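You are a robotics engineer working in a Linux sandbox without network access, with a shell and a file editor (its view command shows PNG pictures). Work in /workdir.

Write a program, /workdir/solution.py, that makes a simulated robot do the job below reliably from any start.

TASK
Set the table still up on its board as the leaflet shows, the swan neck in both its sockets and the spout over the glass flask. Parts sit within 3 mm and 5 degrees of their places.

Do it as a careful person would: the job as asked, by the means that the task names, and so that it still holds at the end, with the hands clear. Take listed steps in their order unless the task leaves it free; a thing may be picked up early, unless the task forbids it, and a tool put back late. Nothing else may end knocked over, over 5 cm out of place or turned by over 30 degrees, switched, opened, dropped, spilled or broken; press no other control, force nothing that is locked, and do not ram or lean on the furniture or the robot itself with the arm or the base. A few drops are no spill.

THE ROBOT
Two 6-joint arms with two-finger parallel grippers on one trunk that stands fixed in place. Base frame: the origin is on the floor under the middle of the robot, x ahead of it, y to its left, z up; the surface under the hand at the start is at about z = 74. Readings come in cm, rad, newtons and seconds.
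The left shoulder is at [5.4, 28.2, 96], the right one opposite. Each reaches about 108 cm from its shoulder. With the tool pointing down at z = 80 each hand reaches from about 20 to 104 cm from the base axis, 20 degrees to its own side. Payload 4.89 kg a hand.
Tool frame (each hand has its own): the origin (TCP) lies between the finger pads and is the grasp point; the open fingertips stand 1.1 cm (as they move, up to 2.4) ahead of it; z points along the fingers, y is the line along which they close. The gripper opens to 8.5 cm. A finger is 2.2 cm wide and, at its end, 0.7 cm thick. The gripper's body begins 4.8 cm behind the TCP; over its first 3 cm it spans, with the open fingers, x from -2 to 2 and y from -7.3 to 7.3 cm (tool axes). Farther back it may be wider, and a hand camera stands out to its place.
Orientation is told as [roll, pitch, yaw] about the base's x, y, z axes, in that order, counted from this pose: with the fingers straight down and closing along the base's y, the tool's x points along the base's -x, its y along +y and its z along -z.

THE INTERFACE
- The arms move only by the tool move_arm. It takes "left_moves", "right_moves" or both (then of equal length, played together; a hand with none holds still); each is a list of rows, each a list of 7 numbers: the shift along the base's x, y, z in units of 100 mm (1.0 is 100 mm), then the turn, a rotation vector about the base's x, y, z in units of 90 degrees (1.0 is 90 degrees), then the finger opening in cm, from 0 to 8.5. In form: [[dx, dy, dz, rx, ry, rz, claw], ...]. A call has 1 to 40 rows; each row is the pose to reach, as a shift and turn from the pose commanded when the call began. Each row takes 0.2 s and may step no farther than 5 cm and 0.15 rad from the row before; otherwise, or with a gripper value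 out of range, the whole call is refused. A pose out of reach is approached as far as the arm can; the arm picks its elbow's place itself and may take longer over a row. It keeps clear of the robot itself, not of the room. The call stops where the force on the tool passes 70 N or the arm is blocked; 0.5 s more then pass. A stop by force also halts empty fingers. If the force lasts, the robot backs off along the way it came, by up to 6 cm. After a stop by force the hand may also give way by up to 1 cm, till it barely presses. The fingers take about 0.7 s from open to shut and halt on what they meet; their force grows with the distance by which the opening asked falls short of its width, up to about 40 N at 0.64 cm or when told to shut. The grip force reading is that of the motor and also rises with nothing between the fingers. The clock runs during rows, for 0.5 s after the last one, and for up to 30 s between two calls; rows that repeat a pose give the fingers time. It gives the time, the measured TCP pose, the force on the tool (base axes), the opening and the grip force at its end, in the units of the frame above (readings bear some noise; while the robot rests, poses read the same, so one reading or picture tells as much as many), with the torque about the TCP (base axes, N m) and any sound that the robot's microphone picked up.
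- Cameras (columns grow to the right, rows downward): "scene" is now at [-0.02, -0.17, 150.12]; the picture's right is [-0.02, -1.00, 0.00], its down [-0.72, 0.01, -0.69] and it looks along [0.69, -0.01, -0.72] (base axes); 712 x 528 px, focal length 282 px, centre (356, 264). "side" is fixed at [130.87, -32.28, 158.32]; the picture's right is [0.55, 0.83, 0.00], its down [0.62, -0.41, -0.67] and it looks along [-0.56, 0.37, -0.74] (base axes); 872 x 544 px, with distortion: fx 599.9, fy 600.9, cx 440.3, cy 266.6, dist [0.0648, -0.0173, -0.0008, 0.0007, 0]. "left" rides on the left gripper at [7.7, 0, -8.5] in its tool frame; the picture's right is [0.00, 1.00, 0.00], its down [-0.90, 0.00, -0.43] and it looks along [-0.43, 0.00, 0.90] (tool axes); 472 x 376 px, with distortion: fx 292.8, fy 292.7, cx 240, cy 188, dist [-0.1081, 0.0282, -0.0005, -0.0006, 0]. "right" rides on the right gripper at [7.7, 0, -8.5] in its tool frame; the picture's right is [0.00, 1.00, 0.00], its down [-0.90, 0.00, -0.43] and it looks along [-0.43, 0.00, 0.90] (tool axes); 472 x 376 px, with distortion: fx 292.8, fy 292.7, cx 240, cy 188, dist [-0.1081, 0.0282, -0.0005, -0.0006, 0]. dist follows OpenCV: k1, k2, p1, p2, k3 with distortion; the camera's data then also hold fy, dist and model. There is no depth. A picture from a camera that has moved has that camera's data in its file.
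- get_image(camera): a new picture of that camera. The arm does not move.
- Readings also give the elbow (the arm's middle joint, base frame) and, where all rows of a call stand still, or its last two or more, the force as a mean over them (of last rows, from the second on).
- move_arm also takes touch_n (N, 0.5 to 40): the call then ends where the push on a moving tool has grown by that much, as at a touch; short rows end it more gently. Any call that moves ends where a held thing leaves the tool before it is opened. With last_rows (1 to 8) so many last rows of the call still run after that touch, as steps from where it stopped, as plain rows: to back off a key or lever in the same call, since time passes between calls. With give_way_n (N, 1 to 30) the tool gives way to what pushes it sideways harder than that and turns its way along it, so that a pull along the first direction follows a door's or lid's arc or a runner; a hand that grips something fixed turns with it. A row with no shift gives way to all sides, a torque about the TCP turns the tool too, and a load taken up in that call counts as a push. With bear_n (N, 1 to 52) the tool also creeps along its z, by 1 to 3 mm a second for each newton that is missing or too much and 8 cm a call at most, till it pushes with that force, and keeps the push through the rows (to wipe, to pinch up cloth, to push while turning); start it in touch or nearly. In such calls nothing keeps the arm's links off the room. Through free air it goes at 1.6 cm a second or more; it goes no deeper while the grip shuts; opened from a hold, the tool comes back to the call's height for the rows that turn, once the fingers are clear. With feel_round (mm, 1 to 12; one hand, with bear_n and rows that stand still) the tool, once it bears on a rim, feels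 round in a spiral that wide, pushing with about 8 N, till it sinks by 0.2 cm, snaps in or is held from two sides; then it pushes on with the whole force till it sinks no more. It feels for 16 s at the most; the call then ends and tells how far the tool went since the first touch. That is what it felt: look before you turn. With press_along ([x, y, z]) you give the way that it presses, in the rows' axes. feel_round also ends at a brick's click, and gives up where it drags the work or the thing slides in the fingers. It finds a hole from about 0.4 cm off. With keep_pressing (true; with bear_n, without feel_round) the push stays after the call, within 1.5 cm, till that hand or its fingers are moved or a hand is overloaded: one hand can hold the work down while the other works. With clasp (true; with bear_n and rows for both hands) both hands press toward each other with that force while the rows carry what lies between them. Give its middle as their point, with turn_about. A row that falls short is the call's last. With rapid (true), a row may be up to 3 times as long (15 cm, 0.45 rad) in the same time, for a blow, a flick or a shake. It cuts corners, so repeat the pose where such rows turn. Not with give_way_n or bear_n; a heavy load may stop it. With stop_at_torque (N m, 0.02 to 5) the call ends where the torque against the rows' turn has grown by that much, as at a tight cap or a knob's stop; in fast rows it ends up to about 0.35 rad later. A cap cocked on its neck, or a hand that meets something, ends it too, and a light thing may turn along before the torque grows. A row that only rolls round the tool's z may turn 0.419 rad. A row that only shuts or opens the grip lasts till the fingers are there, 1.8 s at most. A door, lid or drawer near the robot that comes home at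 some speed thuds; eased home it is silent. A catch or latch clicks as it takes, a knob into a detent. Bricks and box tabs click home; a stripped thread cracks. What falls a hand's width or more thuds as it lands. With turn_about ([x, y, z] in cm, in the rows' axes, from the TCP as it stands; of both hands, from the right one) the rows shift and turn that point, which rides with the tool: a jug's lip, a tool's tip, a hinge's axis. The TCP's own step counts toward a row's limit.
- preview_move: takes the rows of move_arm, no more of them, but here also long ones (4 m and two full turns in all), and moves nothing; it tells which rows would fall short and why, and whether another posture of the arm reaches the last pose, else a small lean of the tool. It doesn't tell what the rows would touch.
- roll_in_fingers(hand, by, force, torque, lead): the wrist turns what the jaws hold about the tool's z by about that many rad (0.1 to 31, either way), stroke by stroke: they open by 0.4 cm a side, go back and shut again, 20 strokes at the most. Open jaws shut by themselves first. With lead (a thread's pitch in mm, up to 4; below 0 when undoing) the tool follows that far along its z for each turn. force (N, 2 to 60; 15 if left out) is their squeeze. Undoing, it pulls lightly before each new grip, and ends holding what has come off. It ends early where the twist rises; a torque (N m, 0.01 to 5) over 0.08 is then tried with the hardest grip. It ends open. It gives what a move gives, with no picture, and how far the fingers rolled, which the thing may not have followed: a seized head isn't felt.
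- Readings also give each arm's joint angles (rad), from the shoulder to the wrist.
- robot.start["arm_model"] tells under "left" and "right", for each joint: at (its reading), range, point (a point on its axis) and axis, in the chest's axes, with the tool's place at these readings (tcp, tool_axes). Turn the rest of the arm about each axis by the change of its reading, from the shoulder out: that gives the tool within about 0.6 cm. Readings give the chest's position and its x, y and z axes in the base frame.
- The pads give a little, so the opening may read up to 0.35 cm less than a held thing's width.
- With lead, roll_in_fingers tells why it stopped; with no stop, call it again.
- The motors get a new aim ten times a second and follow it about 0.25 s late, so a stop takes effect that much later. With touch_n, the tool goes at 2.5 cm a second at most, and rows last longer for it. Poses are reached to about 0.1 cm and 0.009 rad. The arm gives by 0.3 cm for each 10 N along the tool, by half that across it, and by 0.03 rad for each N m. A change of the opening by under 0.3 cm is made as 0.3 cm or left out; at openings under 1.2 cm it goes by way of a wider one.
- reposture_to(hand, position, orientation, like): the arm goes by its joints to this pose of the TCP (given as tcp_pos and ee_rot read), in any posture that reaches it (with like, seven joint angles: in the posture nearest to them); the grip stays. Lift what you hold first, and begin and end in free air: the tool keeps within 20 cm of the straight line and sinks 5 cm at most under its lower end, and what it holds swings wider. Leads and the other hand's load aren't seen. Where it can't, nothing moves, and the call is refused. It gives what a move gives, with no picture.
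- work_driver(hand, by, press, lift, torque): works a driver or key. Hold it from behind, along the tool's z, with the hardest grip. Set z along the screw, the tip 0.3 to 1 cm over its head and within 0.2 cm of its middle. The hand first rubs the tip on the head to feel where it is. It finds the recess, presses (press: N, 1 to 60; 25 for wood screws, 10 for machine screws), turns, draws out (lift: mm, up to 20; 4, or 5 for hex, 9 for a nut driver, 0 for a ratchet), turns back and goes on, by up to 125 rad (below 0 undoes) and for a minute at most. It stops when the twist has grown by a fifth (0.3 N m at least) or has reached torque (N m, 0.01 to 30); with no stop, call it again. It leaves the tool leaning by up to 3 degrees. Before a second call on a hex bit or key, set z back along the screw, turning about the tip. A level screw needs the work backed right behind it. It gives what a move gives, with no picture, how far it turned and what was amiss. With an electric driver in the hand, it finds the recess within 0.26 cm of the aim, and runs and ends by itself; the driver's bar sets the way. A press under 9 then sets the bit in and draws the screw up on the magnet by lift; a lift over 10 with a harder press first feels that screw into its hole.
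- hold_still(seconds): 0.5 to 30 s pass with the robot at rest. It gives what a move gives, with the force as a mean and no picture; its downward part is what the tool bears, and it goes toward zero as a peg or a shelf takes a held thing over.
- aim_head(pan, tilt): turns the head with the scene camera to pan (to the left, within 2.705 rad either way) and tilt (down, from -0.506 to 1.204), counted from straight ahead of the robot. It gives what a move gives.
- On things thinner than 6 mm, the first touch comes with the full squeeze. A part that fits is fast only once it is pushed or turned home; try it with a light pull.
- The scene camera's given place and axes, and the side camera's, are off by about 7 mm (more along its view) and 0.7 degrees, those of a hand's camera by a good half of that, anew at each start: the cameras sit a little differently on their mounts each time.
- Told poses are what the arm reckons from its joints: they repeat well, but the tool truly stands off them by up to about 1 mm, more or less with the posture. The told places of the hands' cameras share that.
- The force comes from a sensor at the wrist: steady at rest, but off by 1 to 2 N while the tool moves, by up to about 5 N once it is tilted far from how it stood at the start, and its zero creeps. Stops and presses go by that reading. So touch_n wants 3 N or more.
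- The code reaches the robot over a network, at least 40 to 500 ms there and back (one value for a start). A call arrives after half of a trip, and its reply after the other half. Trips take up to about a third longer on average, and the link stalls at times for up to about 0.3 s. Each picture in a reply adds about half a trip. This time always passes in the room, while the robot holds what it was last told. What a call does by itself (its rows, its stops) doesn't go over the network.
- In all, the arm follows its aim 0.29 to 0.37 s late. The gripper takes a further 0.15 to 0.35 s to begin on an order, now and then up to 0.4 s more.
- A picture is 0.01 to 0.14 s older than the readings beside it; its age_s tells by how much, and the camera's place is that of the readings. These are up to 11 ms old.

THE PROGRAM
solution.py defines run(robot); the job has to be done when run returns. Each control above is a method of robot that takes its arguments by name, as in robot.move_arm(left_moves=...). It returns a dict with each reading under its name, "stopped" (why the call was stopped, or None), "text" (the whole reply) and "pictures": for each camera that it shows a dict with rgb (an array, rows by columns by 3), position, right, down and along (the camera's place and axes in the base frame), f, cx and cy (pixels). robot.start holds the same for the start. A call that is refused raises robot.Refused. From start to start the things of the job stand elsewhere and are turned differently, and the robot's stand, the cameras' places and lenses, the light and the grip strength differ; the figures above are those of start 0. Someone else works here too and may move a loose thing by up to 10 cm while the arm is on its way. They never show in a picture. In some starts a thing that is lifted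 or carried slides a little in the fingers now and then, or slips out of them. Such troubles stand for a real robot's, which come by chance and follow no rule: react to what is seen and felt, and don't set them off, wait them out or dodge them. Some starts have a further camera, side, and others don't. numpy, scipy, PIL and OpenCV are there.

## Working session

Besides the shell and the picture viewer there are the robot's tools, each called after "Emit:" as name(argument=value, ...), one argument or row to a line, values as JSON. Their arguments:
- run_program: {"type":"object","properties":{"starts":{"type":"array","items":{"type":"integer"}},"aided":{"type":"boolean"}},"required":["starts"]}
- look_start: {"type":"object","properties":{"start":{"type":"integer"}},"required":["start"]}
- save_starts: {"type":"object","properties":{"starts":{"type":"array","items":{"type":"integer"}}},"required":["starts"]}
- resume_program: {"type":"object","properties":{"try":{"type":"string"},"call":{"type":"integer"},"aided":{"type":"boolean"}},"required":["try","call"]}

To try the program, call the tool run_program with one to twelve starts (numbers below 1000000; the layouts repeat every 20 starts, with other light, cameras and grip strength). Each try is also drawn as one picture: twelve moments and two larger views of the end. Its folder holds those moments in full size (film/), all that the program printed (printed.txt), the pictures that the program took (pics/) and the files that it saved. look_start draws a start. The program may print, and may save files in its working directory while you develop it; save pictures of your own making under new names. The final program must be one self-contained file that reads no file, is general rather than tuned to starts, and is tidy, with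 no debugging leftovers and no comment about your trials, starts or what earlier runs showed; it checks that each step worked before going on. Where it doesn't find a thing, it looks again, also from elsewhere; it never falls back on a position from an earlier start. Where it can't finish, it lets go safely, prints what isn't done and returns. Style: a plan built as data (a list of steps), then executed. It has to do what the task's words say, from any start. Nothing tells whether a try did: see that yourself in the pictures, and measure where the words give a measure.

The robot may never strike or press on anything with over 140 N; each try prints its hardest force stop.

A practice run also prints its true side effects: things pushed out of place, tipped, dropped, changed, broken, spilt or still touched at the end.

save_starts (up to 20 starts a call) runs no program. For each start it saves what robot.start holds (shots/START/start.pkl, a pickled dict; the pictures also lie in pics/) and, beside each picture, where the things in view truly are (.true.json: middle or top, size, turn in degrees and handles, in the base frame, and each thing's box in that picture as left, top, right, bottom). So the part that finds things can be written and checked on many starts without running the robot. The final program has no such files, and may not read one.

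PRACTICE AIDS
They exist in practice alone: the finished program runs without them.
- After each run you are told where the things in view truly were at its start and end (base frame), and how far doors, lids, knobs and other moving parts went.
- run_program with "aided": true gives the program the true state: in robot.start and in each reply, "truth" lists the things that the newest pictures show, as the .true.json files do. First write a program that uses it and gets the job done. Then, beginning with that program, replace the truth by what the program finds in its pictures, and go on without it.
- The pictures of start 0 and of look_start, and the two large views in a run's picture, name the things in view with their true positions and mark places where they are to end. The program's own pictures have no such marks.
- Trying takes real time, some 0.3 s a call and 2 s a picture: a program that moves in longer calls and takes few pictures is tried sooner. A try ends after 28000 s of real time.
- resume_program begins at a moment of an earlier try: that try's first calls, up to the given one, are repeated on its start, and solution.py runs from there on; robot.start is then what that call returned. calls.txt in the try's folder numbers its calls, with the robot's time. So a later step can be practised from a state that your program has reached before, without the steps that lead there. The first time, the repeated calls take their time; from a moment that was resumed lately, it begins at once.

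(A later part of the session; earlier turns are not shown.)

```bash
cd /workdir && ls && wc -l src/* dev/*.py && cat src/f_route.py
```

```text
dev
pics
runs
shots
solution.py
src
start0
    80 src/a_geom.py
   161 src/b_shape.py
   155 src/c_things.py
   171 src/d_view.py
   319 src/d_wfind.py
   138 src/e_arm.py
   155 src/f_route.py
   435 src/g_job.py
     2 dev/all.py
    66 dev/ba.py
    37 dev/base.py
    34 dev/col.py
    17 dev/det.py
    12 dev/det2.py
    27 dev/det3.py
    16 dev/drop.py
    87 dev/hooks.py
    23 dev/inhand.py
    16 dev/load.py
    80 dev/meas.py
     7 dev/meas2.py
    84 dev/meas3.py
    40 dev/models0.py
     9 dev/mont.py
    26 dev/ov.py
    22 dev/plan.py
    15 dev/scan.py
    11 dev/show.py
    18 dev/side.py
  1316 dev/sol_v1_hooks.py
    17 dev/stray.py
    18 dev/survey_run.py
    11 dev/tab.py
     8 dev/tip.py
  3633 total


# ---------------------------------------------------------------- choosing grips and ways

TILTS = np.radians([0, 8, 15, 21, 27, 34, 41, -12, -22, -32])
STEEP_TILTS = np.radians([-90, -75, -60, -50, -40, -30, -15, 0, 15, 30, 40, 50, 60, 75])
OPEN_TO_TAKE, OPEN_TO_LEAVE = 2.2, 1.1
EMPTY_HEIGHT, CARRY_HEIGHT = 10.5, 3.0
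ROOMY = 2.5
STRAIGHT = np.arange(0, 5, 1.5)[:, None] * UP
LINK_RADII = np.array([5.0, 5.0, 5.5, 5.0, 5.0, 5.5])

# An arm takes a thing with the tool at `take` and sets it down at `goal` with the tool at `leave`.
Move = namedtuple("Move", "cost arm take leave goal width")


@lru_cache(maxsize=64)
def hand_balls(opening):
    """Balls (x, y, z, radius) in the tool frame that fill the fingers, the gripper and its camera."""
    balls = [(0, y, -6.9, 2.1) for y in (-1.3, 1.3)] + [(0, y, -8, 2.2) for y in (-4, 4)]
    balls += [(0, 0, z, 4.2) for z in (-11, -15, -19)] + [(0, 0, -24, 5.5), (4.5, 0, -10, 2.5), (8.2, 0, -9.7, 2.8)]
    for frame, (wide, long, thick), flare in finger_bars(opening):
        for share in np.linspace(0, 1, int(long / thick * 1.1) + 1):
            half = wide + share * (flare - wide) - thick + 0.05
            balls += [(*carry(frame, (x, (2 * share - 1) * (long - thick), 0)), thick + 0.05)
                      for x in np.linspace(-half, half, int(half / thick * 1.2) + 2)]
    return np.array(balls)


class Space:
    """The room that some things leave on the table, and how good tool poses are in it."""

    def __init__(self, things, table):
        self.tree, self.table = cKDTree(skin_of(things, fine=True)), table

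    def clearance(self, arm, tools, balls):
        centres = np.einsum("...ij,nj->...ni", tools[..., :3, :3], balls[:, :3]) + tools[..., None, :3, 3]
        centres, radii = np.concatenate([centres, arm.posture(tools).links], -2), np.r_[balls[:, 3], LINK_RADII]
        gaps = np.minimum(self.table[1, 0] - centres[..., 0], centres[..., 2] - TABLE_Z + 0.3)
        for chosen, most in ((radii < 1, 3.1), (radii >= 1, 8.1)):
            found = self.tree.query(centres[..., chosen, :], distance_upper_bound=most)[0]
            gaps[..., chosen] = np.minimum(gaps[..., chosen], found)
        return np.minimum((gaps - radii).min(-1), ROOMY)

    def risks(self, arm, ways, openings):
        """What the nearness of things says against each way, with the fingers at each of the openings."""
        gaps = np.min([self.clearance(arm, ways, hand_balls(opening)) for opening in openings], (0, 2))
        return np.where(gaps > 0.1, 3 * np.exp(-gaps / 0.6) + 4 * ramp(gaps, 0.35, 0.1), np.inf)

    def way(self, arm, end, load=()):
        """Up, across and down to the end pose, as low as keeps the hand and its load clear."""
        start, balls = arm.aim, np.concatenate([hand_balls(round(arm.opening, 1)), np.reshape(load, (-1, 4))])
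        ends = np.array([start, end])
        bottoms = np.array([(carry(tool, balls[:, :3])[:, 2] - balls[:, 3]).min() for tool in ends])
        spin, near = arm.spin_between(start, end), np.linalg.norm((start - end)[:2, 3]) < 2.5
        near = near and np.linalg.norm(turn_between(start, end)) < 0.2
        needed = min(self.clearance(arm, ends, balls).min() - 0.2, ROOMY) if near else ROOMY
        usual = TABLE_Z + (CARRY_HEIGHT if len(load) else EMPTY_HEIGHT)
        lowest, best = bottoms.max() if near else max(bottoms.min(), usual), None
        for level in np.arange(lowest, lowest + 25, 1.5):
            first, second = (raised(tool, max(level - bottom, 0)) for tool, bottom in zip(ends, bottoms))
            legs = [arm.drawn_in(line(a, b, step, spin=turn)) for a, b, step, turn in
                    ((start, first, 2, 0), (first, second, 3, spin), (second, end, 2, 0))]
            margin = self.clearance(arm, legs[1], balls).min() - needed
            margin = min(margin, 20 * (arm.posture(np.concatenate(legs)).slack.min() - 0.02))
            if best is None or margin > best[0]:
                best = margin, list(np.concatenate(legs))
            if margin >= 0:
                break
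        return best[1] if best[0] > -1.5 else None


def toppled(frame):
    return lean_of(frame) > 0.7


@lru_cache
def holds_of(name, lying):
    """The ways to hold a thing: tool poses in its frame, the widths gripped, and what speaks against each."""
    skin, holds = cKDTree(skin_of({name: np.eye(4)}, fine=True)), []
    for grip, tilt in itertools.product(*((KINDS[name].lying, STEEP_TILTS) if lying else (KINDS[name].grips, TILTS))):
        back = 0.9 * np.sin(tilt) if grip.depth < 1 and not lying else 0
        tool = grip.frame @ tool_pose((0, 0, 0), 0, tilt) @ pose((-back, 0, grip.depth - finger_tip(grip.width)))
        balls = hand_balls(grip.width + OPEN_TO_LEAVE)
        gap = (skin.query(carry(tool, balls[:, :3]))[0] - balls[:, 3]).min()
        if gap > 0.05:
            holds.append((tool, grip.width, grip.cost + tilt ** 2 * (5.2 if tilt < 0 else 4) + 3 * ramp(gap, 0.35, 0)))
    return [np.array(column) for column in zip(*holds)]


def strains(arm, ways):
    """What the arm's reach and joints say against each way."""
    posture = arm.posture(ways)
    stretch, slack = posture.stretch.min(-1), posture.slack.min(-1)
    strain = 2 * np.exp((1 - stretch) / 1.5) + np.exp(-slack / 0.2) + 0.05 * posture.roll[..., 0] ** 2
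    return np.where((stretch > 0.8) & (slack > 0.12), strain, np.inf)


def best_move(arms, space, name, source, goal, lifts=STRAIGHT):
    """The arm and grip that bring a thing from source to goal most safely, or None."""
    holds, widths, hold_costs = holds_of(name, toppled(source))
    ends = [np.stack([pose(lift) @ lookalikes(name, frame) @ holds[:, None] for lift in shifts], 2)
            for frame, shifts in ((source, STRAIGHT), (goal, lifts))]
    options = []
    for arm in arms:
        costs = np.stack([strains(arm, ways) for ways in ends], 1)
        options += [(hold_costs[hold] + costs[hold].min(1).sum(), arm, hold, costs[hold]) for hold in range(len(holds))]
    best = Move(np.inf, *[None] * 5)
    for bound, arm, hold, costs in sorted(options, key=lambda option: option[0]):
        if bound >= best.cost:
            break
        for cost, ways, more in zip(costs, ends, (STEEP_TILTS = np.radians([-90, -75, -60, -50, -40, -30, -15, 0, 15, 30, 40, 50, 60, 75])
OPEN_TO_TAKE, OPEN_TO_LEAVE)):
            reached = np.isfinite(cost)
            cost[reached] += space.risks(arm, ways[hold, reached], (widths[hold], min(widths[hold] + more, 8.5)))
        take, leave = (ways[hold, cost.argmin(), 0] for ways, cost in zip(ends, costs))
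        move = Move(hold_costs[hold] + costs.min(1).sum(), arm, take, leave, leave @ inverse(holds[hold]), widths[hold])
        best = min(best, move, key=lambda option: option.cost)
    return best if best.arm else None


def free_spots(table, things, name):
    """Roomy places on the table that both arms reach well, best first."""
    near, tree = table[0, 0], cKDTree(skin_of({k: v for k, v in things.items() if k != name})[:, :2])
    spots = np.stack(np.meshgrid(np.arange(near + 9, near + 45, 2), np.arange(-36, 37, 2.0)), -1).reshape(-1, 2)
    room = tree.query(spots)[0] - SHAPES[name].radius
    inside = ((spots > table[0] + 8) & (spots < table[1] - 8)).all(1)
    merit = np.minimum(room, 7) - 0.1 * np.hypot(spots[:, 0] - near - 15, spots[:, 1])
    chosen = []
    for spot in spots[inside & (room > 2)][np.argsort(-merit[inside & (room > 2)])]:
        if len(chosen) < 3 and all(np.linalg.norm(spot - other) > 10 for other in chosen):
            chosen.append(spot)
    return [pose((*spot, TABLE_Z)) for spot in chosen]


def places_aside(table, things, name, every):
    """Where a part can be set down: the neck on its rest, another on a free spot, turned in steps of so many degrees."""
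    if name == "neck":
        return [raised(things["rest"], NECK_ON_REST)]
    return [spot @ spun(turn) for spot in free_spots(table, things, name) for turn in np.radians(range(0, 360, every))]


def next_move(arms, table, things, name, goal, lifts):
    """The move to the goal, or the first of two by way of a place aside where that is safer; and whether it is the last."""
    source, space = things[name], Space(without(things, name), table)
    righting = toppled(source) and name != "neck"
    direct = None if righting else best_move(arms, space, name, source, goal, lifts)
    options = [(direct.cost, direct, True)] if direct else []
    if direct is None or direct.cost > 6:
        for aside in places_aside(table, things, name, 60 if KINDS[name].fold else 360):
            first = best_move(arms, space, name, source, aside)
            second = first and best_move(arms, space, name, aside, goal, lifts)
            if second:
                options.append((first.cost + second.cost + 2, first, False))
    return min(options, key=lambda option: option[0])[1:] if options else (None, False)
```

```bash
cd /workdir && cat src/g_job.py
```

```text
# ---------------------------------------------------------------- the plan

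# seat: where the part ends, in the board's frame. on: what it is lined up with.
# hover: the height from which it is let down. aside: how far along the board it stays off until then.
# caught: the height over its seat below which the part is surely inside what takes it.
Step = namedtuple("Step", "part seat on hover aside caught")

PLAN = [
    Step("burner", (-8, 0, 1.8), ("board",), 2.0, 0, 0.25),
    Step("trivet", (-8, 0, 1.8), ("board",), 2.0, 0, 0.3),
    Step("boiler", (-8, 0, 5.7), ("trivet",), 2.5, 0, 0.35),
    Step("sieve", (-8, 0, 11.1), ("boiler",), 3.2, 0, 0.6),
    Step("column", (-8, 0, 11.7), ("boiler",), 2.5, 0, 0.5),
    Step("dome", (-8, 0, 15.7), ("column",), 2.5, 0, 0.5),
    Step("flask", (11, 0, 1.8), ("board",), 0.7, 0.7, 0.25),
    Step("cooler", (5, 0, 7.8), ("board",), 2.5, 0, 0.25),
    Step("neck", (-1.5, 0, 15.6), ("dome", "cooler"), 2.7, 0, 0.5),
]
PARTS = [step.part for step in PLAN]

# Where each hand looks from: beyond the table's near edge, to its own side, and its yaw in degrees.
SURVEYS = [[(12, 42, 0), (12, 14, 0), (36, 12, 0), (24, 8, 90), (32, 26, 160), (36, 42, 0), (24, 48, -90)],
           [(6, 30, -40), (6, 4, 30), (24, 4, -40), (18, 24, 60), (20, 36, 130), (44, 24, 40), (40, 40, -50)]]
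SURVEY_Z = 108.0

# Shifts along and across the fingers and turns about the vertical, tried three at a time where a part won't go in.
NUDGES = [[(0, 0, 0), (0.3, 0, 0), (-0.3, 0, 0)], [(0, 0, 0), (0, 0.25, 0), (0, -0.25, 0)],
          [(0, 0, 0), (0, 0, 0.035), (0, 0, -0.035)]]
# How far a part may have slid down in the fingers.
SLIDES = (0, 0.4, 0.8, 1.2, 1.6)
ATTEMPTS, MOST_SETBACKS = 7, 25


class Load:
    """A part in an arm's fingers; `held` is its pose in the tool's frame."""

    def __init__(self, arm, name, frame, view, things):
        self.arm, self.name, self.held = arm, name, inverse(arm.tool) @ frame
        self.things, self.slid = things, False
        self.remember(view)

    @property
    def frame(self):
        return self.arm.tool @ self.held

    @property
    def balls(self):
        points = skin_of({self.name: self.held})[::3]
        return np.c_[points, np.full(len(points), 0.2)]

    def measure(self, views, slides=(0,)):
        """The best match of the part in the views, with its pose in the tool's frame."""
        name, tool, matches = self.name, self.arm.tool, []
        across = spun(np.arctan2(tool[1, 1], tool[0, 1]) - np.pi / 2)
        pivot = pose((*self.frame[:2, 3], top_of(name, self.frame) - 1)) @ across
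        spreads = {"trivet": (0.15, 0.1, 0.4, 0.03, 0.05, 0.08), "cooler": (0.1, 0.04, 0.4, 0.005, 0.03, 0.08)}
        leeway = Leeway(pivot, np.array(spreads.get(name, (0.1, 0.04, 0.4, 0.005, 0.03, 0.005))))
        for slide in slides:
            things = {**self.things, name: raised(self.frame, -slide)}
            things.update(fit(views, things, {name: leeway}, CLOSE if len(slides) == 1 else WIDE))
            matches.append(match(views, things, name))
        best = max(matches, key=lambda found: found.edges)
        return best._replace(frame=inverse(tool) @ best.frame)

    def remember(self, view):
        """Keeps how the part shows in the hand's own camera while its pose is known."""
        self.seen = self.measure([view])

    def follow_slide(self, view):
        """Tells whether the part has moved in the fingers, and corrects its pose if so."""
        seen = self.measure([view])
        other = self.measure([view], SLIDES)
        seen = other if other.edges > 1.14 * seen.edges else seen
        slide = seen.frame @ inverse(self.seen.frame)
        points, normals, *_ = view.edges(self.name, {self.name: view.tool @ self.seen.frame}, 1.5)
        shifts = view.project(carry(view.tool @ slide @ inverse(view.tool), points)) - view.project(points)
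        if np.percentile(np.abs((shifts * normals).sum(1)), 98) < 4:
            return False
        self.held, self.seen, self.slid = slide @ self.held, seen, True
        return True


class Job:
    def __init__(self, robot):
        self.robot = robot
        self.arms = [Arm(robot, hand) for hand in HANDS]
        self.cameras = {name: Camera() for name in (*HANDS, "scene")}
        self.surveys = itertools.cycle(SURVEYS)
        self.things, self.sights, self.missing, self.done = {}, {}, {}, []
        self.tries, self.setbacks = dict.fromkeys(PARTS, 0), 0
        self.table = self.load = None

    # ------------------------------------------------------------ moving

    def other(self, arm):
        return self.arms[arm is self.arms[0]]

    def travel(self, arm, tool):
        self.park(self.other(arm))
        way = Space(self.things, self.table).way(arm, arm.drawn_in(tool), self.load.balls if self.load else ())
        if way is None:
            raise Trouble("there is no clear way")
        if not arm.follow(way):
            raise Trouble("the arm did not arrive")

    def park(self, arm):
        tool = tool_pose((38, 62 * arm.side, 112))
        if gap_xy(arm.aim, tool) > 3:
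            arm.rise_to(SURVEY_Z)
            arm.swing(tool, 8.5)

    # ------------------------------------------------------------ looking

    def look(self, arm):
        picture = self.robot.get_image(camera=arm.hand)["pictures"][arm.hand]
        return View(picture, self.cameras[arm.hand], arm.tool, arm.opening)

    def sweep(self):
        """Pictures of the whole table from the head and both hands."""
        for arm in self.arms:
            self.park(arm)
        views = [View(self.robot.get_image(camera="scene")["pictures"]["scene"], self.cameras["scene"])]
        near, stations = Chart(views).table()[0, 0], next(self.surveys)
        for arm in self.arms:
            for ahead, aside, yaw in stations:
                arm.swing(tool_pose((near + ahead, aside * arm.side, SURVEY_Z), np.radians(yaw) * arm.side))
                views.append(self.look(arm))
            self.park(arm)
        return views

    def look_round(self, spot):
        """Pictures of a spot from three sides."""
        arm = min(self.arms, key=lambda one: np.linalg.norm(one.foot[:2] - spot[:2]) - 20 * (one.aim[2, 3] < SURVEY_Z))
        self.park(self.other(arm))
        heading, views = np.arctan2(*(spot - arm.foot)[1::-1]), []
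        height = max(TABLE_Z + 24, spot[2] + 14, *[top_of(name, self.things[name]) + 6 for name in self.done])
        for yaw in heading + np.radians([0, 80, -80]):
            tool = tool_pose((*(spot[:2] - 6 * np.array([np.cos(yaw), np.sin(yaw)])), height), yaw)
            with suppress(Trouble):
                self.travel(arm, tool)
            arm.set_claw(8.5)
            views.append(self.look(arm))
        return views

    def survey(self):
        views = []
        for _ in SURVEYS:
            views += self.sweep()
            self.things = recognise(views, PARTS)
            if all(name in self.things for name in ("board", *PARTS)):
                break
        self.table = Chart(views).table()
        for name, frame in self.things.items():
            self.sights[name] = best_views([view for view in views if view.tool is not None], frame[:3, 3], 3)
        self.missing = {name: None for name in ("board", *PARTS) if name not in self.things}

    def miss(self, name):
        """Notes that a thing has to be looked for before anything else is done."""
        self.missing[name] = self.things[name][:3, 3]
        if name in self.done:
            self.done.remove(name)

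    def refind(self, name, view, most=1.5):
        """Measures a thing anew where it was."""
        before, others = self.things[name], without(self.things, name)
        found = settled([view], others, name, [before])
        off = apart(name, found.frame, before)
        if found.edges < 0.33 or off > most:
            self.miss(name)
            raise Trouble(f"the {name} is not where it was")
        self.sights[name] = (self.sights[name][-5:] if off < 0.5 else []) + [view]
        start = before if off < 0.5 else found.frame
        self.things.update(fit(self.sights[name], {**others, name: start}, {name: standing(name, start)}, CLOSE))

    def search(self, name):
        """Looks for a thing round the spot where it was last, then all over the table."""
        spot, others = self.missing[name], without(self.things, *self.missing)
        for nearby in (True, False)[spot is None:]:
            views = self.look_round(spot) if nearby else self.sweep()[1:]
            chart = Chart(views, spot[:2] - 30, spot[:2] + 30) if nearby else Chart(views)
            found = self.at_seat(name, spot, views) if nearby and name in PARTS else {}
            if not found and name == "neck":
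                found = identify_neck(chart, without(others, "rest"))
            if not found and name == "board":
                found = identify(chart, without(others, *self.done), [name], least=0.15)
            if name not in found:
                found.update(identify(chart, {**others, **found}, [name]))
            if name in found:
                break
        else:
            raise Trouble(f"the {name} is nowhere to be seen")
        if name == "board":
            found.update({part: found[name] @ inverse(self.things[name]) @ self.things[part] for part in self.done})
        self.things.update(found)
        self.sights[name] = best_views(views, found[name][:3, 3], 3)
        del self.missing[name]

    def at_seat(self, name, spot, views):
        """Finds a part that was last near its seat there, and counts it as done if it sits well."""
        step = PLAN[PARTS.index(name)]
        seat = self.things["board"] @ pose(step.seat)
        if np.linalg.norm((spot - seat[:3, 3])[:2]) > 4:
            return {}
        things = {**self.things, name: seat}
        found = fit(views, things, {name: standing(name, seat, 0.5, 0.05, 0.3, 0.08),
                                    "board": standing("board", things["board"], 0.3, 0.02)})
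        seen = match(views, {**things, **found}, name)
        if min(seen.edges, seen.crown) < 0.3:
            return {}
        off, fold = inverse(found["board"] @ pose(step.seat)) @ found[name], KINDS[name].fold
        turn = np.hypot(wrapped(yaw_of(off), 2 * np.pi / fold) if fold else 0, lean_of(off))
        if max(np.linalg.norm(off[:3, 3]) / 0.3, turn / np.radians(5)) < 0.85 + 0.1 * self.tries[name]:
            self.done.append(name)
        return found

    def show(self):
        """Lets the other hand's camera measure the held part from its side."""
        arm, helper = self.load.arm, self.other(self.load.arm)
        yaw = np.radians(55) * arm.side
        spot = raised(free_spots(self.table, self.things, self.load.name)[0], 12)
        self.travel(arm, self.easiest([spot @ spun(yaw + turn) for turn in (np.pi / 2, -np.pi / 2)]))
        place = carry(self.load.frame, SHAPES[self.load.name].middle) + carry(spun(yaw), (-18, 0, 17))
        helper.swing(tool_pose(place, yaw, np.radians(43)))
        views = [self.look(arm), self.look(helper)]
        self.park(helper)
        self.load.held = self.load.measure(views[1:], SLIDES).frame
        self.load.held = self.load.measure(views).frame
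        self.load.remember(views[0])

    # ------------------------------------------------------------ handling

    def goal(self, step):
        """A part's seat: between where the board has it and where the parts that take it stand."""
        goal = self.things["board"] @ pose(step.seat)
        if step.on != ("board",):
            middles = np.array([self.things[name][:2, 3] for name in step.on])
            goal[:2, 3] += 0.6 * (middles.mean(0) - goal[:2, 3])
            if len(middles) == 2:
                goal = goal @ spun(0.6 * wrapped(np.arctan2(*(middles[1] - middles[0])[::-1]) - yaw_of(goal)))
        return goal

    def lifts(self, step):
        """The ways into and out of a part's seat, as shifts from it."""
        heights = np.r_[np.linspace(0, step.hover, 3), step.hover + np.array([0.8, 1.6, 2.4, 3.5])]
        straight = heights[:, None] * UP
        return np.r_[straight, straight[2:] + step.aside * self.things["board"][:3, 0]] if step.aside else straight

    def approach(self, step):
        """Brings a hand over the part and makes sure of the part's place. Gives the move, and if it is the last."""
        name = step.part
        move, last = next_move(self.arms, self.table, self.things, name, self.goal(step), self.lifts(step))
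        if move is None:
            self.miss(name)
            raise Trouble(f"no grip brings the {name} to its place")
        hold = inverse(self.things[name]) @ move.take
        for clear in (15.4, 4.9):
            take = self.things[name] @ hold
            self.travel(move.arm, raised(take, top_of(name, self.things[name]) + clear - take[2, 3]))
            self.refind(name, self.look(move.arm))
        return move._replace(take=self.things[name] @ hold), last

    def take(self, name, move):
        arm = move.arm
        arm.go(raised(move.take, arm.aim[2, 3] - move.take[2, 3]), move.width + OPEN_TO_TAKE)
        above = arm.aim
        try:
            if not arm.go(move.take, step=0.5, touch_n=5):
                raise Trouble(f"the fingers met something at the {name}")
            self.refind(name, self.look(arm), 0.6)
            arm.set_claw(0)
            if abs(arm.opening - move.width) > 0.45:
                raise Trouble(f"the fingers missed the {name}")
        except Trouble:
            arm.set_claw(move.width + OPEN_TO_TAKE)
            arm.go(above, step=1)
            self.miss(name)
            raise
        view, frame = self.look(arm), self.things.pop(name)
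        pivot = pose(arm.tool[:3, 3], UP * (np.arctan2(arm.tool[1, 1], arm.tool[0, 1]) - np.pi / 2))
        squeeze = Leeway(pivot, np.array([0.01, 0.2, 0, 0, 0, 0.08 if name in ("trivet", "neck") else 0]))
        reaches = (15, 12, *WIDE) if name == "trivet" else CLOSE
        frame = fit([view], {**self.things, name: frame}, {name: squeeze}, reaches)[name]
        self.load, arm.gripped = Load(arm, name, frame, view, self.things), arm.opening
        if not arm.go(raised(arm.aim, 2), step=0.6):
            raise Trouble(f"the {name} does not come up")

    def easiest(self, frames):
        """Of the tool poses that have the held part at one of these poses, the safest."""
        arm, tools = self.load.arm, np.array(frames) @ inverse(self.load.held)
        ways = np.stack([pose(lift) @ tools for lift in STRAIGHT], 1)
        risks = Space(self.things, self.table).risks(arm, ways, [round(arm.opening + OPEN_TO_LEAVE, 1)])
        return tools[(np.minimum(strains(arm, ways), 100) + np.minimum(risks, 50)).argmin()]

    def tool_for(self, goal, move):
        """The tool pose that has the held part at the goal, turned as the move meant it."""
        turn, fold = yaw_of(move.leave @ self.load.held) - yaw_of(goal), KINDS[self.load.name].fold
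        turn -= wrapped(turn, 2 * np.pi / fold) if fold else 0
        return goal @ spun(turn) @ inverse(self.load.held)

    def line_up(self, step):
        """Measures the held part and what it goes on in one picture. Tells whether the part has slid."""
        view = self.look(self.load.arm)
        slid = self.load.follow_slide(view)
        things = {**self.things, step.part: self.load.frame}
        leeways = {name: standing(name, things[name], 0.4, 0.02) for name in ("board", *step.on)}
        for name, frame in fit([view], things, leeways, CLOSE).items():
            found = match([view], {**things, name: frame}, name)
            if found.points > 60 and found.edges < 0.2:
                self.miss(name)
                raise Trouble(f"the {name} is not where it was")
            self.things[name] = between(things[name], frame, 0.6 if apart(name, frame, things[name]) < 0.4 else 1)
        return slid

    def lower(self, tool):
        """Lets the part down till it rests, and presses it home if that is above the tool pose."""
        arm = self.load.arm
        arm.follow(line(arm.aim, raised(tool, -0.8), 0.12, eased=False), touch_n=4)
        arm.rest()
        for _ in range(5):
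            before = arm.tool[2, 3]
            if before < tool[2, 3] + 0.12:
                break
            arm.follow([arm.aim] * 10, bear_n=5, give_way_n=1.5, press_along=[0, 0, -1])
            if arm.tool[2, 3] > before - 0.04:
                break

    def let_go(self, height):
        """Opens the fingers on a part that rests at this height, and lifts the hand off it."""
        load = self.load
        self.load = load.arm.gripped = None
        frame = self.things[load.name] = pose((*load.frame[:2, 3], height), UP * yaw_of(load.frame))
        self.sights[load.name] = []
        load.arm.set_claw(load.arm.opening + OPEN_TO_LEAVE)
        load.arm.rise_to(top_of(load.name, frame) + 5, 1.2)

    def hover(self, step, move, nudge):
        """Brings the part over its seat. Gives the tool pose that seats it."""
        arm, aside = move.arm, pose(step.aside * self.things["board"][:3, 0])
        for _ in range(5):
            if gap_xy(self.load.frame, self.goal(step)) > 3:
                self.travel(arm, aside @ raised(self.tool_for(self.goal(step), move), step.hover))
            if self.line_up(step) and step.part == "neck":
                self.show()
                continue
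            across = spun(np.arctan2(arm.tool[1, 1], arm.tool[0, 1]) - np.pi / 2)
            tool = self.tool_for(pose(carry(across, (*nudge[:2], 0))) @ self.goal(step) @ spun(nudge[2]), move)
            off = gap_xy(tool, arm.tool)
            arm.go(raised(tool, step.hover), step=0.5)
            if off < 0.15:
                return tool
        raise Trouble(f"the {step.part} does not stay over its seat")

    def seat(self, step, move):
        arm, load = move.arm, self.load
        for nudge in NUDGES[(self.tries[step.part] - 1) % len(NUDGES)]:
            self.lower(self.hover(step, move, nudge))
            slid = load.follow_slide(self.look(arm))
            high = (load.frame - self.goal(step))[2, 3]
            if -0.45 < high < step.caught:
                self.let_go(self.goal(step)[2, 3])
                return self.inspect(step, arm, load.slid or abs(high) > 0.18)
            arm.go(raised(arm.aim, step.hover - min(high, 1)), step=0.5)
            if slid and step.part == "neck":
                self.show()
        raise Trouble(f"the {step.part} does not go in")

    def inspect(self, step, arm, doubtful):
        """Counts a part as done if one picture leaves no doubt; else it is to be looked at from all sides."""
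        name, view = step.part, self.look(arm)
        self.things.update(fit([view], self.things, {name: standing(name, self.things[name], 0.2, 0.03)}, CLOSE))
        off = gap_xy(self.things[name], self.things["board"] @ pose(step.seat))
        if doubtful or off > 0.22 or match([view], self.things, name).edges < 0.35:
            self.miss(name)
        else:
            self.done.append(name)

    def put_down(self, frames=None):
        """Sets the held part on the table, or the neck on its rest."""
        load = self.load
        if frames is None and load.name == "neck":
            frames = [raised(self.things["rest"], NECK_ON_REST)]
        elif frames is None:
            frames = [spot @ spun(turn) for spot in free_spots(self.table, self.things, load.name)
                      for turn in np.radians(range(0, 360, 30))]
        tool = self.easiest(frames)
        self.travel(load.arm, raised(tool, 2.5))
        self.lower(tool)
        self.let_go(frames[0][2, 3])

    def tidy_up(self):
        """Empties the hand, and finds what has gone missing."""
        load = self.load
        if load and load.arm.lost_hold:
            self.missing[load.name] = load.frame[:3, 3] * [1, 1, 0] + UP * TABLE_Z
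            self.load = load.arm.gripped = None
        elif load:
            self.put_down()
        for name in list(self.missing):
            self.search(name)

    def do(self, step):
        move, last = self.approach(step)
        self.take(step.part, move)
        if last:
            self.seat(step, move)
        else:
            self.put_down([move.goal])

    def work(self):
        """Takes the first step that is not done, again and again, till all are."""
        self.survey()
        while self.missing or len(self.done) < len(PLAN):
            step = next((step for step in PLAN if step.part not in self.done), PLAN[-1])
            try:
                if self.load or self.missing:
                    self.tidy_up()
                elif self.tries[step.part] < ATTEMPTS:
                    self.tries[step.part] += 1
                    self.do(step)
                else:
                    return
            except Trouble as trouble:
                print(f"At the {step.part}: {trouble}.")
                self.setbacks += 1
                if self.setbacks > MOST_SETBACKS:
                    return


def run(robot):
    job = Job(robot)
    job.work()
    for arm in job.arms:
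        job.park(arm)
```

```bash
cd /workdir && cat src/a_geom.py src/b_shape.py src/c_things.py
```

```text
import itertools
from collections import namedtuple
from contextlib import suppress
from functools import cached_property, lru_cache

import cv2
import numpy as np
from scipy import ndimage
from scipy.interpolate import PchipInterpolator
from scipy.linalg import block_diag
from scipy.spatial import ConvexHull, cKDTree
from scipy.spatial.transform import Rotation

# Lengths are in cm, angles in rad. A pose is a 4 x 4 matrix.

TABLE_Z = 74.0
UP = np.array([0.0, 0.0, 1.0])
HANDS = ("left", "right")


def pose(place=(0, 0, 0), turn=(0, 0, 0)):
    frame = np.eye(4)
    frame[:3, :3] = Rotation.from_rotvec(turn).as_matrix()
    frame[:3, 3] = place
    return frame


def spun(angle):
    return pose(turn=UP * angle)


def raised(frame, height):
    return pose(UP * height) @ frame


def inverse(frame):
    back = np.eye(4)
    back[:3, :3] = frame[:3, :3].T
    back[:3, 3] = -frame[:3, :3].T @ frame[:3, 3]
    return back


def carry(frame, points):
    return np.asarray(points, float) @ frame[:3, :3].T + frame[:3, 3]


def unit(vectors):
    return vectors / np.maximum(np.linalg.norm(vectors, axis=-1, keepdims=True), 1e-9)


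def turn_between(first, second):
    return Rotation.from_matrix(second[:3, :3] @ first[:3, :3].T).as_rotvec()


def between(first, second, share):
    frame = pose(turn=share * turn_between(first, second)) @ first
    frame[:3, 3] = first[:3, 3] + share * (second - first)[:3, 3]
    return frame


def yaw_of(frame):
    return np.arctan2(frame[1, 0], frame[0, 0])


def lean_of(frame):
    return np.arccos(np.clip(frame[2, 2], -1, 1))


def set_upright(frame, height):
    return pose((*frame[:2, 3], height), UP * yaw_of(frame))


def wrapped(angle, period=2 * np.pi):
    return (angle + period / 2) % period - period / 2


def gap_xy(first, second):
    return np.linalg.norm(first[:2, 3] - second[:2, 3])


# ---------------------------------------------------------------- shapes

GRAIN = 0.16
SECTION_CELL = 0.02
TABLE, METAL, IRON, WOOD, GLASS, PAPER, UNSEEN = range(7)


def count(length, least=2):
    return max(least, int(length / GRAIN + 1.63))


def spline(knots, least):
    """Evenly spaced points on a smooth curve through the knots, and its directions there."""
    knots = np.array(knots, float)
    way = np.r_[0, np.cumsum(np.linalg.norm(np.diff(knots, axis=0), axis=1))]
    curve, marks = PchipInterpolator(way, knots), np.linspace(0, way[-1], count(way[-1], least))
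    return curve(marks), unit(curve(marks, 1))


def bent(corners, radius):
    """A path through the corners with its bends rounded."""
    corners = np.array(corners, float)
    path = [corners[0]]
    for before, corner, after in zip(corners, corners[1:], corners[2:]):
        start, end = corner + unit(before - corner) * radius, corner + unit(after - corner) * radius
        path.append((path[-1] + start) / 2)
        path += [(1 - t) ** 2 * start + 2 * t * (1 - t) * corner + t * t * end for t in np.linspace(0, 1, 7)]
    return path + [(path[-1] + corners[-1]) / 2, corners[-1]]


def thinned(points, cell):
    """Indices of one point in each cell of a grid."""
    cells = np.floor(points / cell).astype(np.int64)
    return np.unique(cells @ 4099 ** np.arange(points.shape[1]), return_index=True)[1]


def ray_spans(points, eye, low, high):
    """Where the rays from points to eye enter and leave a box."""
    ways = unit(eye - points) + 1e-12
    a, b = (low - points) / ways, (high - points) / ways
    near = np.maximum(np.minimum(a, b).max(1), 0)
    far = np.minimum(np.maximum(a, b).min(1), np.linalg.norm(eye - points, axis=1))
    return near, far


class Shape:
    """A rigid thing: points on its skin, its sharp edges, and solids that block the view."""

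    def __init__(self):
        self.patches, self.creases, self.solids = [], [], []

    def patch(self, points, normals, stuff):
        self.patches.append((points, np.broadcast_to(normals, points.shape), stuff))

    def crease(self, points, along, away, stuff):
        self.creases.append((points, 0 * points + along, 0 * points + away, np.full(len(points), stuff)))

    def lathe(self, stuff, *runs, at=(0, 0, 0)):
        """Turns a profile about z. Its runs of (r, z) go anticlockwise and meet at sharp edges."""
        curves = [spline(run, 3 * len(run) - 4) for run in runs]
        profile = np.concatenate([line for line, _ in curves])
        (reach, top), bottom = profile.max(0), profile[:, 1].min()
        angles = np.linspace(0, 2 * np.pi, count(2 * np.pi * reach, 33))
        out = np.stack([np.cos(angles), np.sin(angles), 0 * angles], -1)
        corners = {}
        for run, (line, ahead) in zip(runs, curves):
            normal = ahead[:, ::-1] * [1, -1]
            self.patch(at + line[:, None, :1] * out + line[:, None, 1:] * UP,
                       normal[:, None, :1] * out + normal[:, None, 1:] * UP, stuff)
            for end in (0, -1):
                corners.setdefault(tuple(run[end]), []).append(normal[end])
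        for (r, z), normals in corners.items():
            if r > 0 and len(normals) > 1 and normals[0] @ normals[1] < 0.9:
                away = unit(normals[0] + normals[1])
                self.crease(at + r * out + z * UP, np.cross(UP, out), away[0] * out + away[1] * UP, stuff)
        cells = np.round((profile - [0, bottom]) / SECTION_CELL).astype(np.int32)
        section = cv2.fillPoly(np.zeros(cells.max(0)[::-1] + 2, np.uint8), [cells], 1)

        def inside(spots):
            local = spots - at
            radii = np.minimum(np.hypot(local[..., 0], local[..., 1]) / SECTION_CELL + 0.5, section.shape[1] - 1)
            return section[((local[..., 2] - bottom) / SECTION_CELL).astype(int), radii.astype(int)] > 0

        if stuff not in (GLASS, UNSEEN):
            self.solids.append((np.add(at, (-reach, -reach, bottom)), np.add(at, (reach, reach, top)), inside))
        return self

    def faceted(self, stuff, *corners, at=(0, 0, 0)):
        return self.lathe(stuff, *zip(corners, corners[1:]), at=at)

    def hoop(self, stuff, radius, thickness, at):
        angles = np.linspace(-np.pi / 2, 1.5 * np.pi - 0.01, 13)
        return self.lathe(stuff, np.c_[radius + thickness * np.cos(angles), thickness * np.sin(angles)], at=at)

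    def tube(self, stuff, radius, path, side=(0, 1, 0)):
        """A round bar along a flat path; side is the normal of the path's plane."""
        line, ahead = spline(path, 2 * len(path))
        angles = np.linspace(0, 2 * np.pi, 25)[:, None]
        normals = np.cos(angles) * np.cross(ahead, side)[:, None] + np.sin(angles) * side
        self.patch(line[:, None] + radius * normals, normals, stuff)
        tree = cKDTree(line)
        self.solids.append((line.min(0) - radius, line.max(0) + radius,
                            lambda spots: tree.query(spots, distance_upper_bound=radius)[0] < radius))
        return self

    def block(self, stuff, low, high):
        ends, axes = np.array([low, high], float), np.eye(3)
        marks = [np.linspace(a, b, count((b - a) * 0.6))[:, None] for a, b in zip(low, high)]
        for (i, j, k), a in itertools.product(((0, 1, 2), (1, 2, 0), (2, 0, 1)), (0, 1)):
            face = (marks[j] * axes[j])[:, None] + marks[k] * axes[k] + ends[a, i] * axes[i]
            self.patch(face, (2 * a - 1) * axes[i], stuff)
            for b in (0, 1):
                line = marks[k] * axes[k] + ends[a, i] * axes[i] + ends[b, j] * axes[j]
                away = unit((2 * a - 1) * axes[i] + (2 * b - 1) * axes[j])
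                self.crease(line, axes[k], away, stuff)
        self.solids.append((ends[0], ends[1], None))
        return self

    def done(self):
        pairs, first = [], 0
        for points, _, _ in self.patches:
            index = first + np.arange(points[..., 0].size).reshape(points.shape[:2])
            first += index.size
            pairs += [np.c_[index[1:].ravel(), index[:-1].ravel()], np.c_[index[:, 1:].ravel(), index[:, :-1].ravel()]]
        self.pairs = np.concatenate(pairs)
        self.points = np.concatenate([points.reshape(-1, 3) for points, _, _ in self.patches])
        self.normals = np.concatenate([normals.reshape(-1, 3) for _, normals, _ in self.patches])
        self.stuff = np.concatenate([np.full(points[..., 0].size, stuff) for points, _, stuff in self.patches])
        self.sharp = [np.concatenate(column) for column in zip(*self.creases)]
        self.middle = (self.points.min(0) + self.points.max(0)) / 2
        self.radius = np.linalg.norm(self.points - self.middle, axis=1).max()
        self.fine = thinned(self.points, 0.22)
        self.sparse = thinned(np.c_[self.points, self.normals * 0.3], 0.45)
        few = self.points[self.sparse]
        self.weights = 1 / cKDTree(few).query_ball_point(few, 2.0, return_length=True)
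        return self

    def edges(self, eye):
        """Points on the outline and sharp edges as seen from eye, with their directions, outward sides and stuffs."""
        facing = np.einsum("ij,ij->i", self.normals, eye - self.points)
        a, b = self.pairs[(facing[self.pairs[:, 0]] > 0) != (facing[self.pairs[:, 1]] > 0)].T
        share = (facing[a] / (facing[a] - facing[b]))[:, None]
        points = self.points[a] + share * (self.points[b] - self.points[a])
        normals = unit(self.normals[a] + share * (self.normals[b] - self.normals[a]))
        smooth = points, unit(np.cross(normals, eye - points)), normals, self.stuff[a]
        return [np.concatenate(pair) for pair in zip(smooth, self.sharp)]

    def hides(self, points, eye):
        hidden = np.zeros(len(points), bool)
        for low, high, inside in self.solids:
            near, far = ray_spans(points, eye, low, high)
            passing = np.flatnonzero((far > near) & ~hidden)
            if inside is None:
                hidden[passing] = True
            elif len(passing):
                way = np.minimum(near[passing, None] + np.arange(0, (far - near)[passing].max(), 0.1), far[passing, None])
                spots = points[passing, None] + way[..., None] * unit(eye - points[passing])[:, None]
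                hidden[passing] = inside(spots).any(1)
        return hidden




# ---------------------------------------------------------------- the things of the job

LEGS = [(4.5 * np.cos(a), 4.5 * np.sin(a), 0) for a in np.radians([90, 210, 330])]
NECK_ENDS = ((-6.5, 0, 4.7), (6.5, 0, 0))
NECK_RUN = ((-6.49, 0, 9.25), (6.49, 0, 5.13))
NECK_ON_REST, BOARD_TOP = 1.4, 1.56


def burner_shape():
    return Shape().faceted(METAL, (0, 0), (2.21, 0), (2.21, 1.87), (1.5, 2.46), (0.61, 2.55), (0.61, 2.98),
                           (0.37, 2.98), (0.37, 3.4), (0, 3.4))


def trivet_shape():
    shape = Shape().faceted(IRON, (4.01, 3.48), (4.96, 3.48), (4.96, 4.4), (4.01, 4.4), (4.01, 3.48))
    for leg in LEGS:
        shape.faceted(IRON, (0, 0), (0.26, 0), (0.26, 3.48), at=leg)
    return shape


def boiler_shape():
    return Shape().lathe(
        METAL, [(0, 0), (3.3, 0)],
        [(3.3, 0), (4.33, 0.5), (4.72, 1.1), (5.01, 2), (4.95, 2.9), (4.65, 3.7), (4.11, 4.5), (2.91, 5.48)],
        [(2.91, 5.48), (2.91, 7)], [(2.91, 7), (2.63, 7)], [(2.63, 7), (2.63, 5.4)],
        [(2.63, 5.4), (2.16, 5.4), (2.26, 5), (4.5, 2.5), (3, 0.3), (0, 0.3)])


def sieve_shape():
    return Shape().lathe(METAL, [(0, 0), (2.4, 0), (2.5, 0.18), (2.4, 0.37), (0.23, 0.37)],
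                         [(0.23, 0.37), (0.23, 1.8)], [(0.23, 1.8), (0.66, 2.19)], [(0.66, 2.19), (0.66, 3.29)],
                         [(0.66, 3.29), (0, 3.5)])


def column_shape():
    return Shape().faceted(METAL, (2.2, 0), (2.43, 0), (2.43, 1.04), (2.89, 1.04), (2.89, 5), (2.56, 5),
                           (2.56, 1.35), (2.2, 1.35), (2.2, 0))


def dome_shape():
    shape = Shape().lathe(
        METAL, [(0, 0), (2.46, 0)], [(2.46, 0), (2.46, 1)],
        [(2.46, 1), (2.91, 1.2), (3.38, 1.8), (3.43, 2.4), (3.09, 3), (2.57, 3.6), (1.09, 4.26), (0, 4.26)])
    return shape.faceted(METAL, (1.14, 4.26), (1.09, 4.26), (1.09, 5.8), (0.77, 5.8), (0.59, 5.5), (0.59, 4.2))


def flask_shape():
    shape = Shape().faceted(GLASS, (0, 0), (1.95, 0), (1.95, 2.32), (1.18, 4.09))
    return shape.faceted(UNSEEN, (1.18, 4.09), (1.21, 4.09), (1.21, 4.69), (1.18, 4.69), (1.18, 4.1))


def cooler_shape():
    shape = Shape().faceted(METAL, (0, 0), (2.83, 0), (2.83, 7.63), (2.52, 7.63), (2.52, 0.3), (0, 0.3))
    shape.faceted(METAL, (1.06, 6.5), (1.06, 8.92), (0.77, 8.92), (0.58, 8.62), (0.58, 6.5))
    return shape.tube(METAL, 0.34, bent([(2.8, 0, 1.49), (5.94, 0, 1.27), (5.94, 0, 0.4)], 0.3))


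def neck_shape():
    high, low = (np.add(end, 1.5 * UP) for end in NECK_ENDS)
    shape = Shape().tube(METAL, 0.49, bent([high, *NECK_RUN, low], 1.56))
    for end in NECK_ENDS:
        shape.faceted(METAL, (0, 0), (0.45, 0), (0.45, 1.2), (0.9, 1.2), (0.9, 1.44), (0.49, 1.75), (0, 1.75), at=end)
    return shape


def rest_shape():
    shape = Shape().block(WOOD, (-8.7, -2.8, 0), (8.7, 2.8, 1.03))
    for x, top in ((-6.5, 7.2), (6.5, 2.46)):
        shape.faceted(WOOD, (0, 1.03), (1.36, 1.03), (1.36, top), (0, top), at=(x, 0, 0))
    return shape


def board_shape():
    shape = Shape().block(WOOD, (-14.5, -6.5, 0), (14.5, 6.5, 1.56))
    shape.hoop(METAL, 2.41, 0.18, (-8, 0, 1.82)).hoop(METAL, 2.23, 0.18, (11, 0, 1.82))
    for leg in LEGS:
        shape.lathe(METAL, [(0.34, 1.56), (0.8, 1.56)], [(0.8, 1.56), (0.8, 2.35)],
                    [(0.8, 2.35), (0.54, 2.35), (0.34, 2.15), (0.34, 1.57)], at=np.add(leg, (-8, 0, 0)))
    shape.faceted(WOOD, (0, 1.56), (2.61, 1.56), (2.61, 2.25), (1.44, 3.04), (1.44, 6.3), (3.28, 7.1), (3.28, 7.75),
                  (0, 7.75), at=(5, 0, 0))
    shape.faceted(METAL, (3.28, 7.75), (3.28, 8.18), (2.95, 8.18), (2.95, 7.75), (2.92, 7.75), at=(5, 0, 0))
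    for side in (-1, 1):
        tine = [(8.7, side * 0.68, 7.3), (8.7, side * 0.68, 9.45), (8.7, side * 1.03, 10.2)]
        shape.tube(METAL, 0.13, bent(tine, 0.2), (1, 0, 0))
    return shape


def leaflet_shape():
    """The sheet leans back from its foot line, with bare table before it and its stand behind it."""
    foot, slope = np.array([0, -9.65, 0]), np.array([0, 0.454, 0.891])
    across, up = np.linspace(-21, 21, 43)[:, None, None] * [1, 0, 0], np.linspace(0, 29.7, 31)[:, None]
    shape = Shape()
    shape.patch(foot + across + up * slope, np.cross([1, 0, 0], slope), PAPER)
    for side in (-1, 1):
        shape.crease(foot + [21 * side, 0, 0] + up * slope, slope, (side, 0, 0), PAPER)
        shape.crease(foot + across[:, 0] + up[-1] * slope * (side > 0), (1, 0, 0), side * slope, PAPER)
    shape.patch(foot + across - up[1:11] * [0, 0.4, 0], UP, TABLE)
    for share in np.linspace(0.1, 0.8, 8):
        shape.patch(foot + 0.75 * across + up * slope * (1 - share) + [0, 19.3 * share, 0], UP, UNSEEN)
    return shape


# A grip closes along the y axis of its frame, on that frame's origin, with the fingertips `depth` beyond it.
Grip = namedtuple("Grip", "frame width depth cost")
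# `fold` is how often a thing looks the same in a full turn (0: it is round). `lying` are its grips once it has toppled.
Kind = namedtuple("Kind", "build fold grips lying", defaults=((), ()))


def trivet_grips():
    return [Grip(spun(azimuth) @ pose((0, 4.5, 3.95)) @ spun(flip), 1.0, 1.7, 0)
            for azimuth in np.radians(range(0, 120, 15)) for flip in (0, np.pi)]


def flask_grips():
    return [Grip(pose((x, 0, 1.45)), 3.9, 0.9, abs(x)) for x in (0, -0.4, 0.4)] + [Grip(pose(UP * 4.4), 2.4, 0.5, 3)]


def cooler_grips(height, depth):
    """Those that let the hand's camera see the spout come first."""
    return [Grip(spun(azimuth) @ pose(UP * height), 5.7, depth, np.interp(np.cos(azimuth), (-0.1, 0.6), (0, 2)))
            for azimuth in np.radians(range(0, 360, 15))]


def neck_grips():
    high, low = np.array(NECK_RUN)
    return [Grip(pose(high + share * (low - high)) @ spun(flip), 1.0, 1.5, 4 * abs(share - 0.47))
            for share in (0.47, 0.35, 0.6) for flip in (0, np.pi)]


def neck_leg_grips():
    return [Grip(pose(np.add(end, UP * 2.6)) @ spun(turn), 1.0, 0.6, 0)
            for end in NECK_ENDS for turn in (np.pi / 2, -np.pi / 2)]


def centred(height, width, depth):
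    return [Grip(pose(UP * height), width, depth, 0)]


KINDS = {
    "board": Kind(board_shape, 1),
    "leaflet": Kind(leaflet_shape, 1),
    "rest": Kind(rest_shape, 1),
    "burner": Kind(burner_shape, 0, centred(1.45, 4.4, 0.85), centred(1.3, 4.4, 0.8)),
    "trivet": Kind(trivet_shape, 3, trivet_grips(), trivet_grips()),
    "boiler": Kind(boiler_shape, 0, centred(6.5, 5.8, 0.8), centred(6.4, 5.8, 0.8)),
    "sieve": Kind(sieve_shape, 0, centred(2.75, 1.3, 1.3), centred(2.75, 1.3, 0.6)),
    "column": Kind(column_shape, 0, centred(3.6, 5.8, 1.5), centred(2.9, 5.8, 1.2)),
    "dome": Kind(dome_shape, 0, centred(5.3, 2.2, 0.85), centred(2.3, 6.85, 1.0)),
    "flask": Kind(flask_shape, 0, flask_grips(), centred(1.5, 3.9, 0.8)),
    "cooler": Kind(cooler_shape, 1, cooler_grips(5.8, 1.6), cooler_grips(4.6, 1.0)),
    "neck": Kind(neck_shape, 1, neck_grips(), neck_leg_grips()),
}
SHAPES = {name: kind.build().done() for name, kind in KINDS.items()}
```

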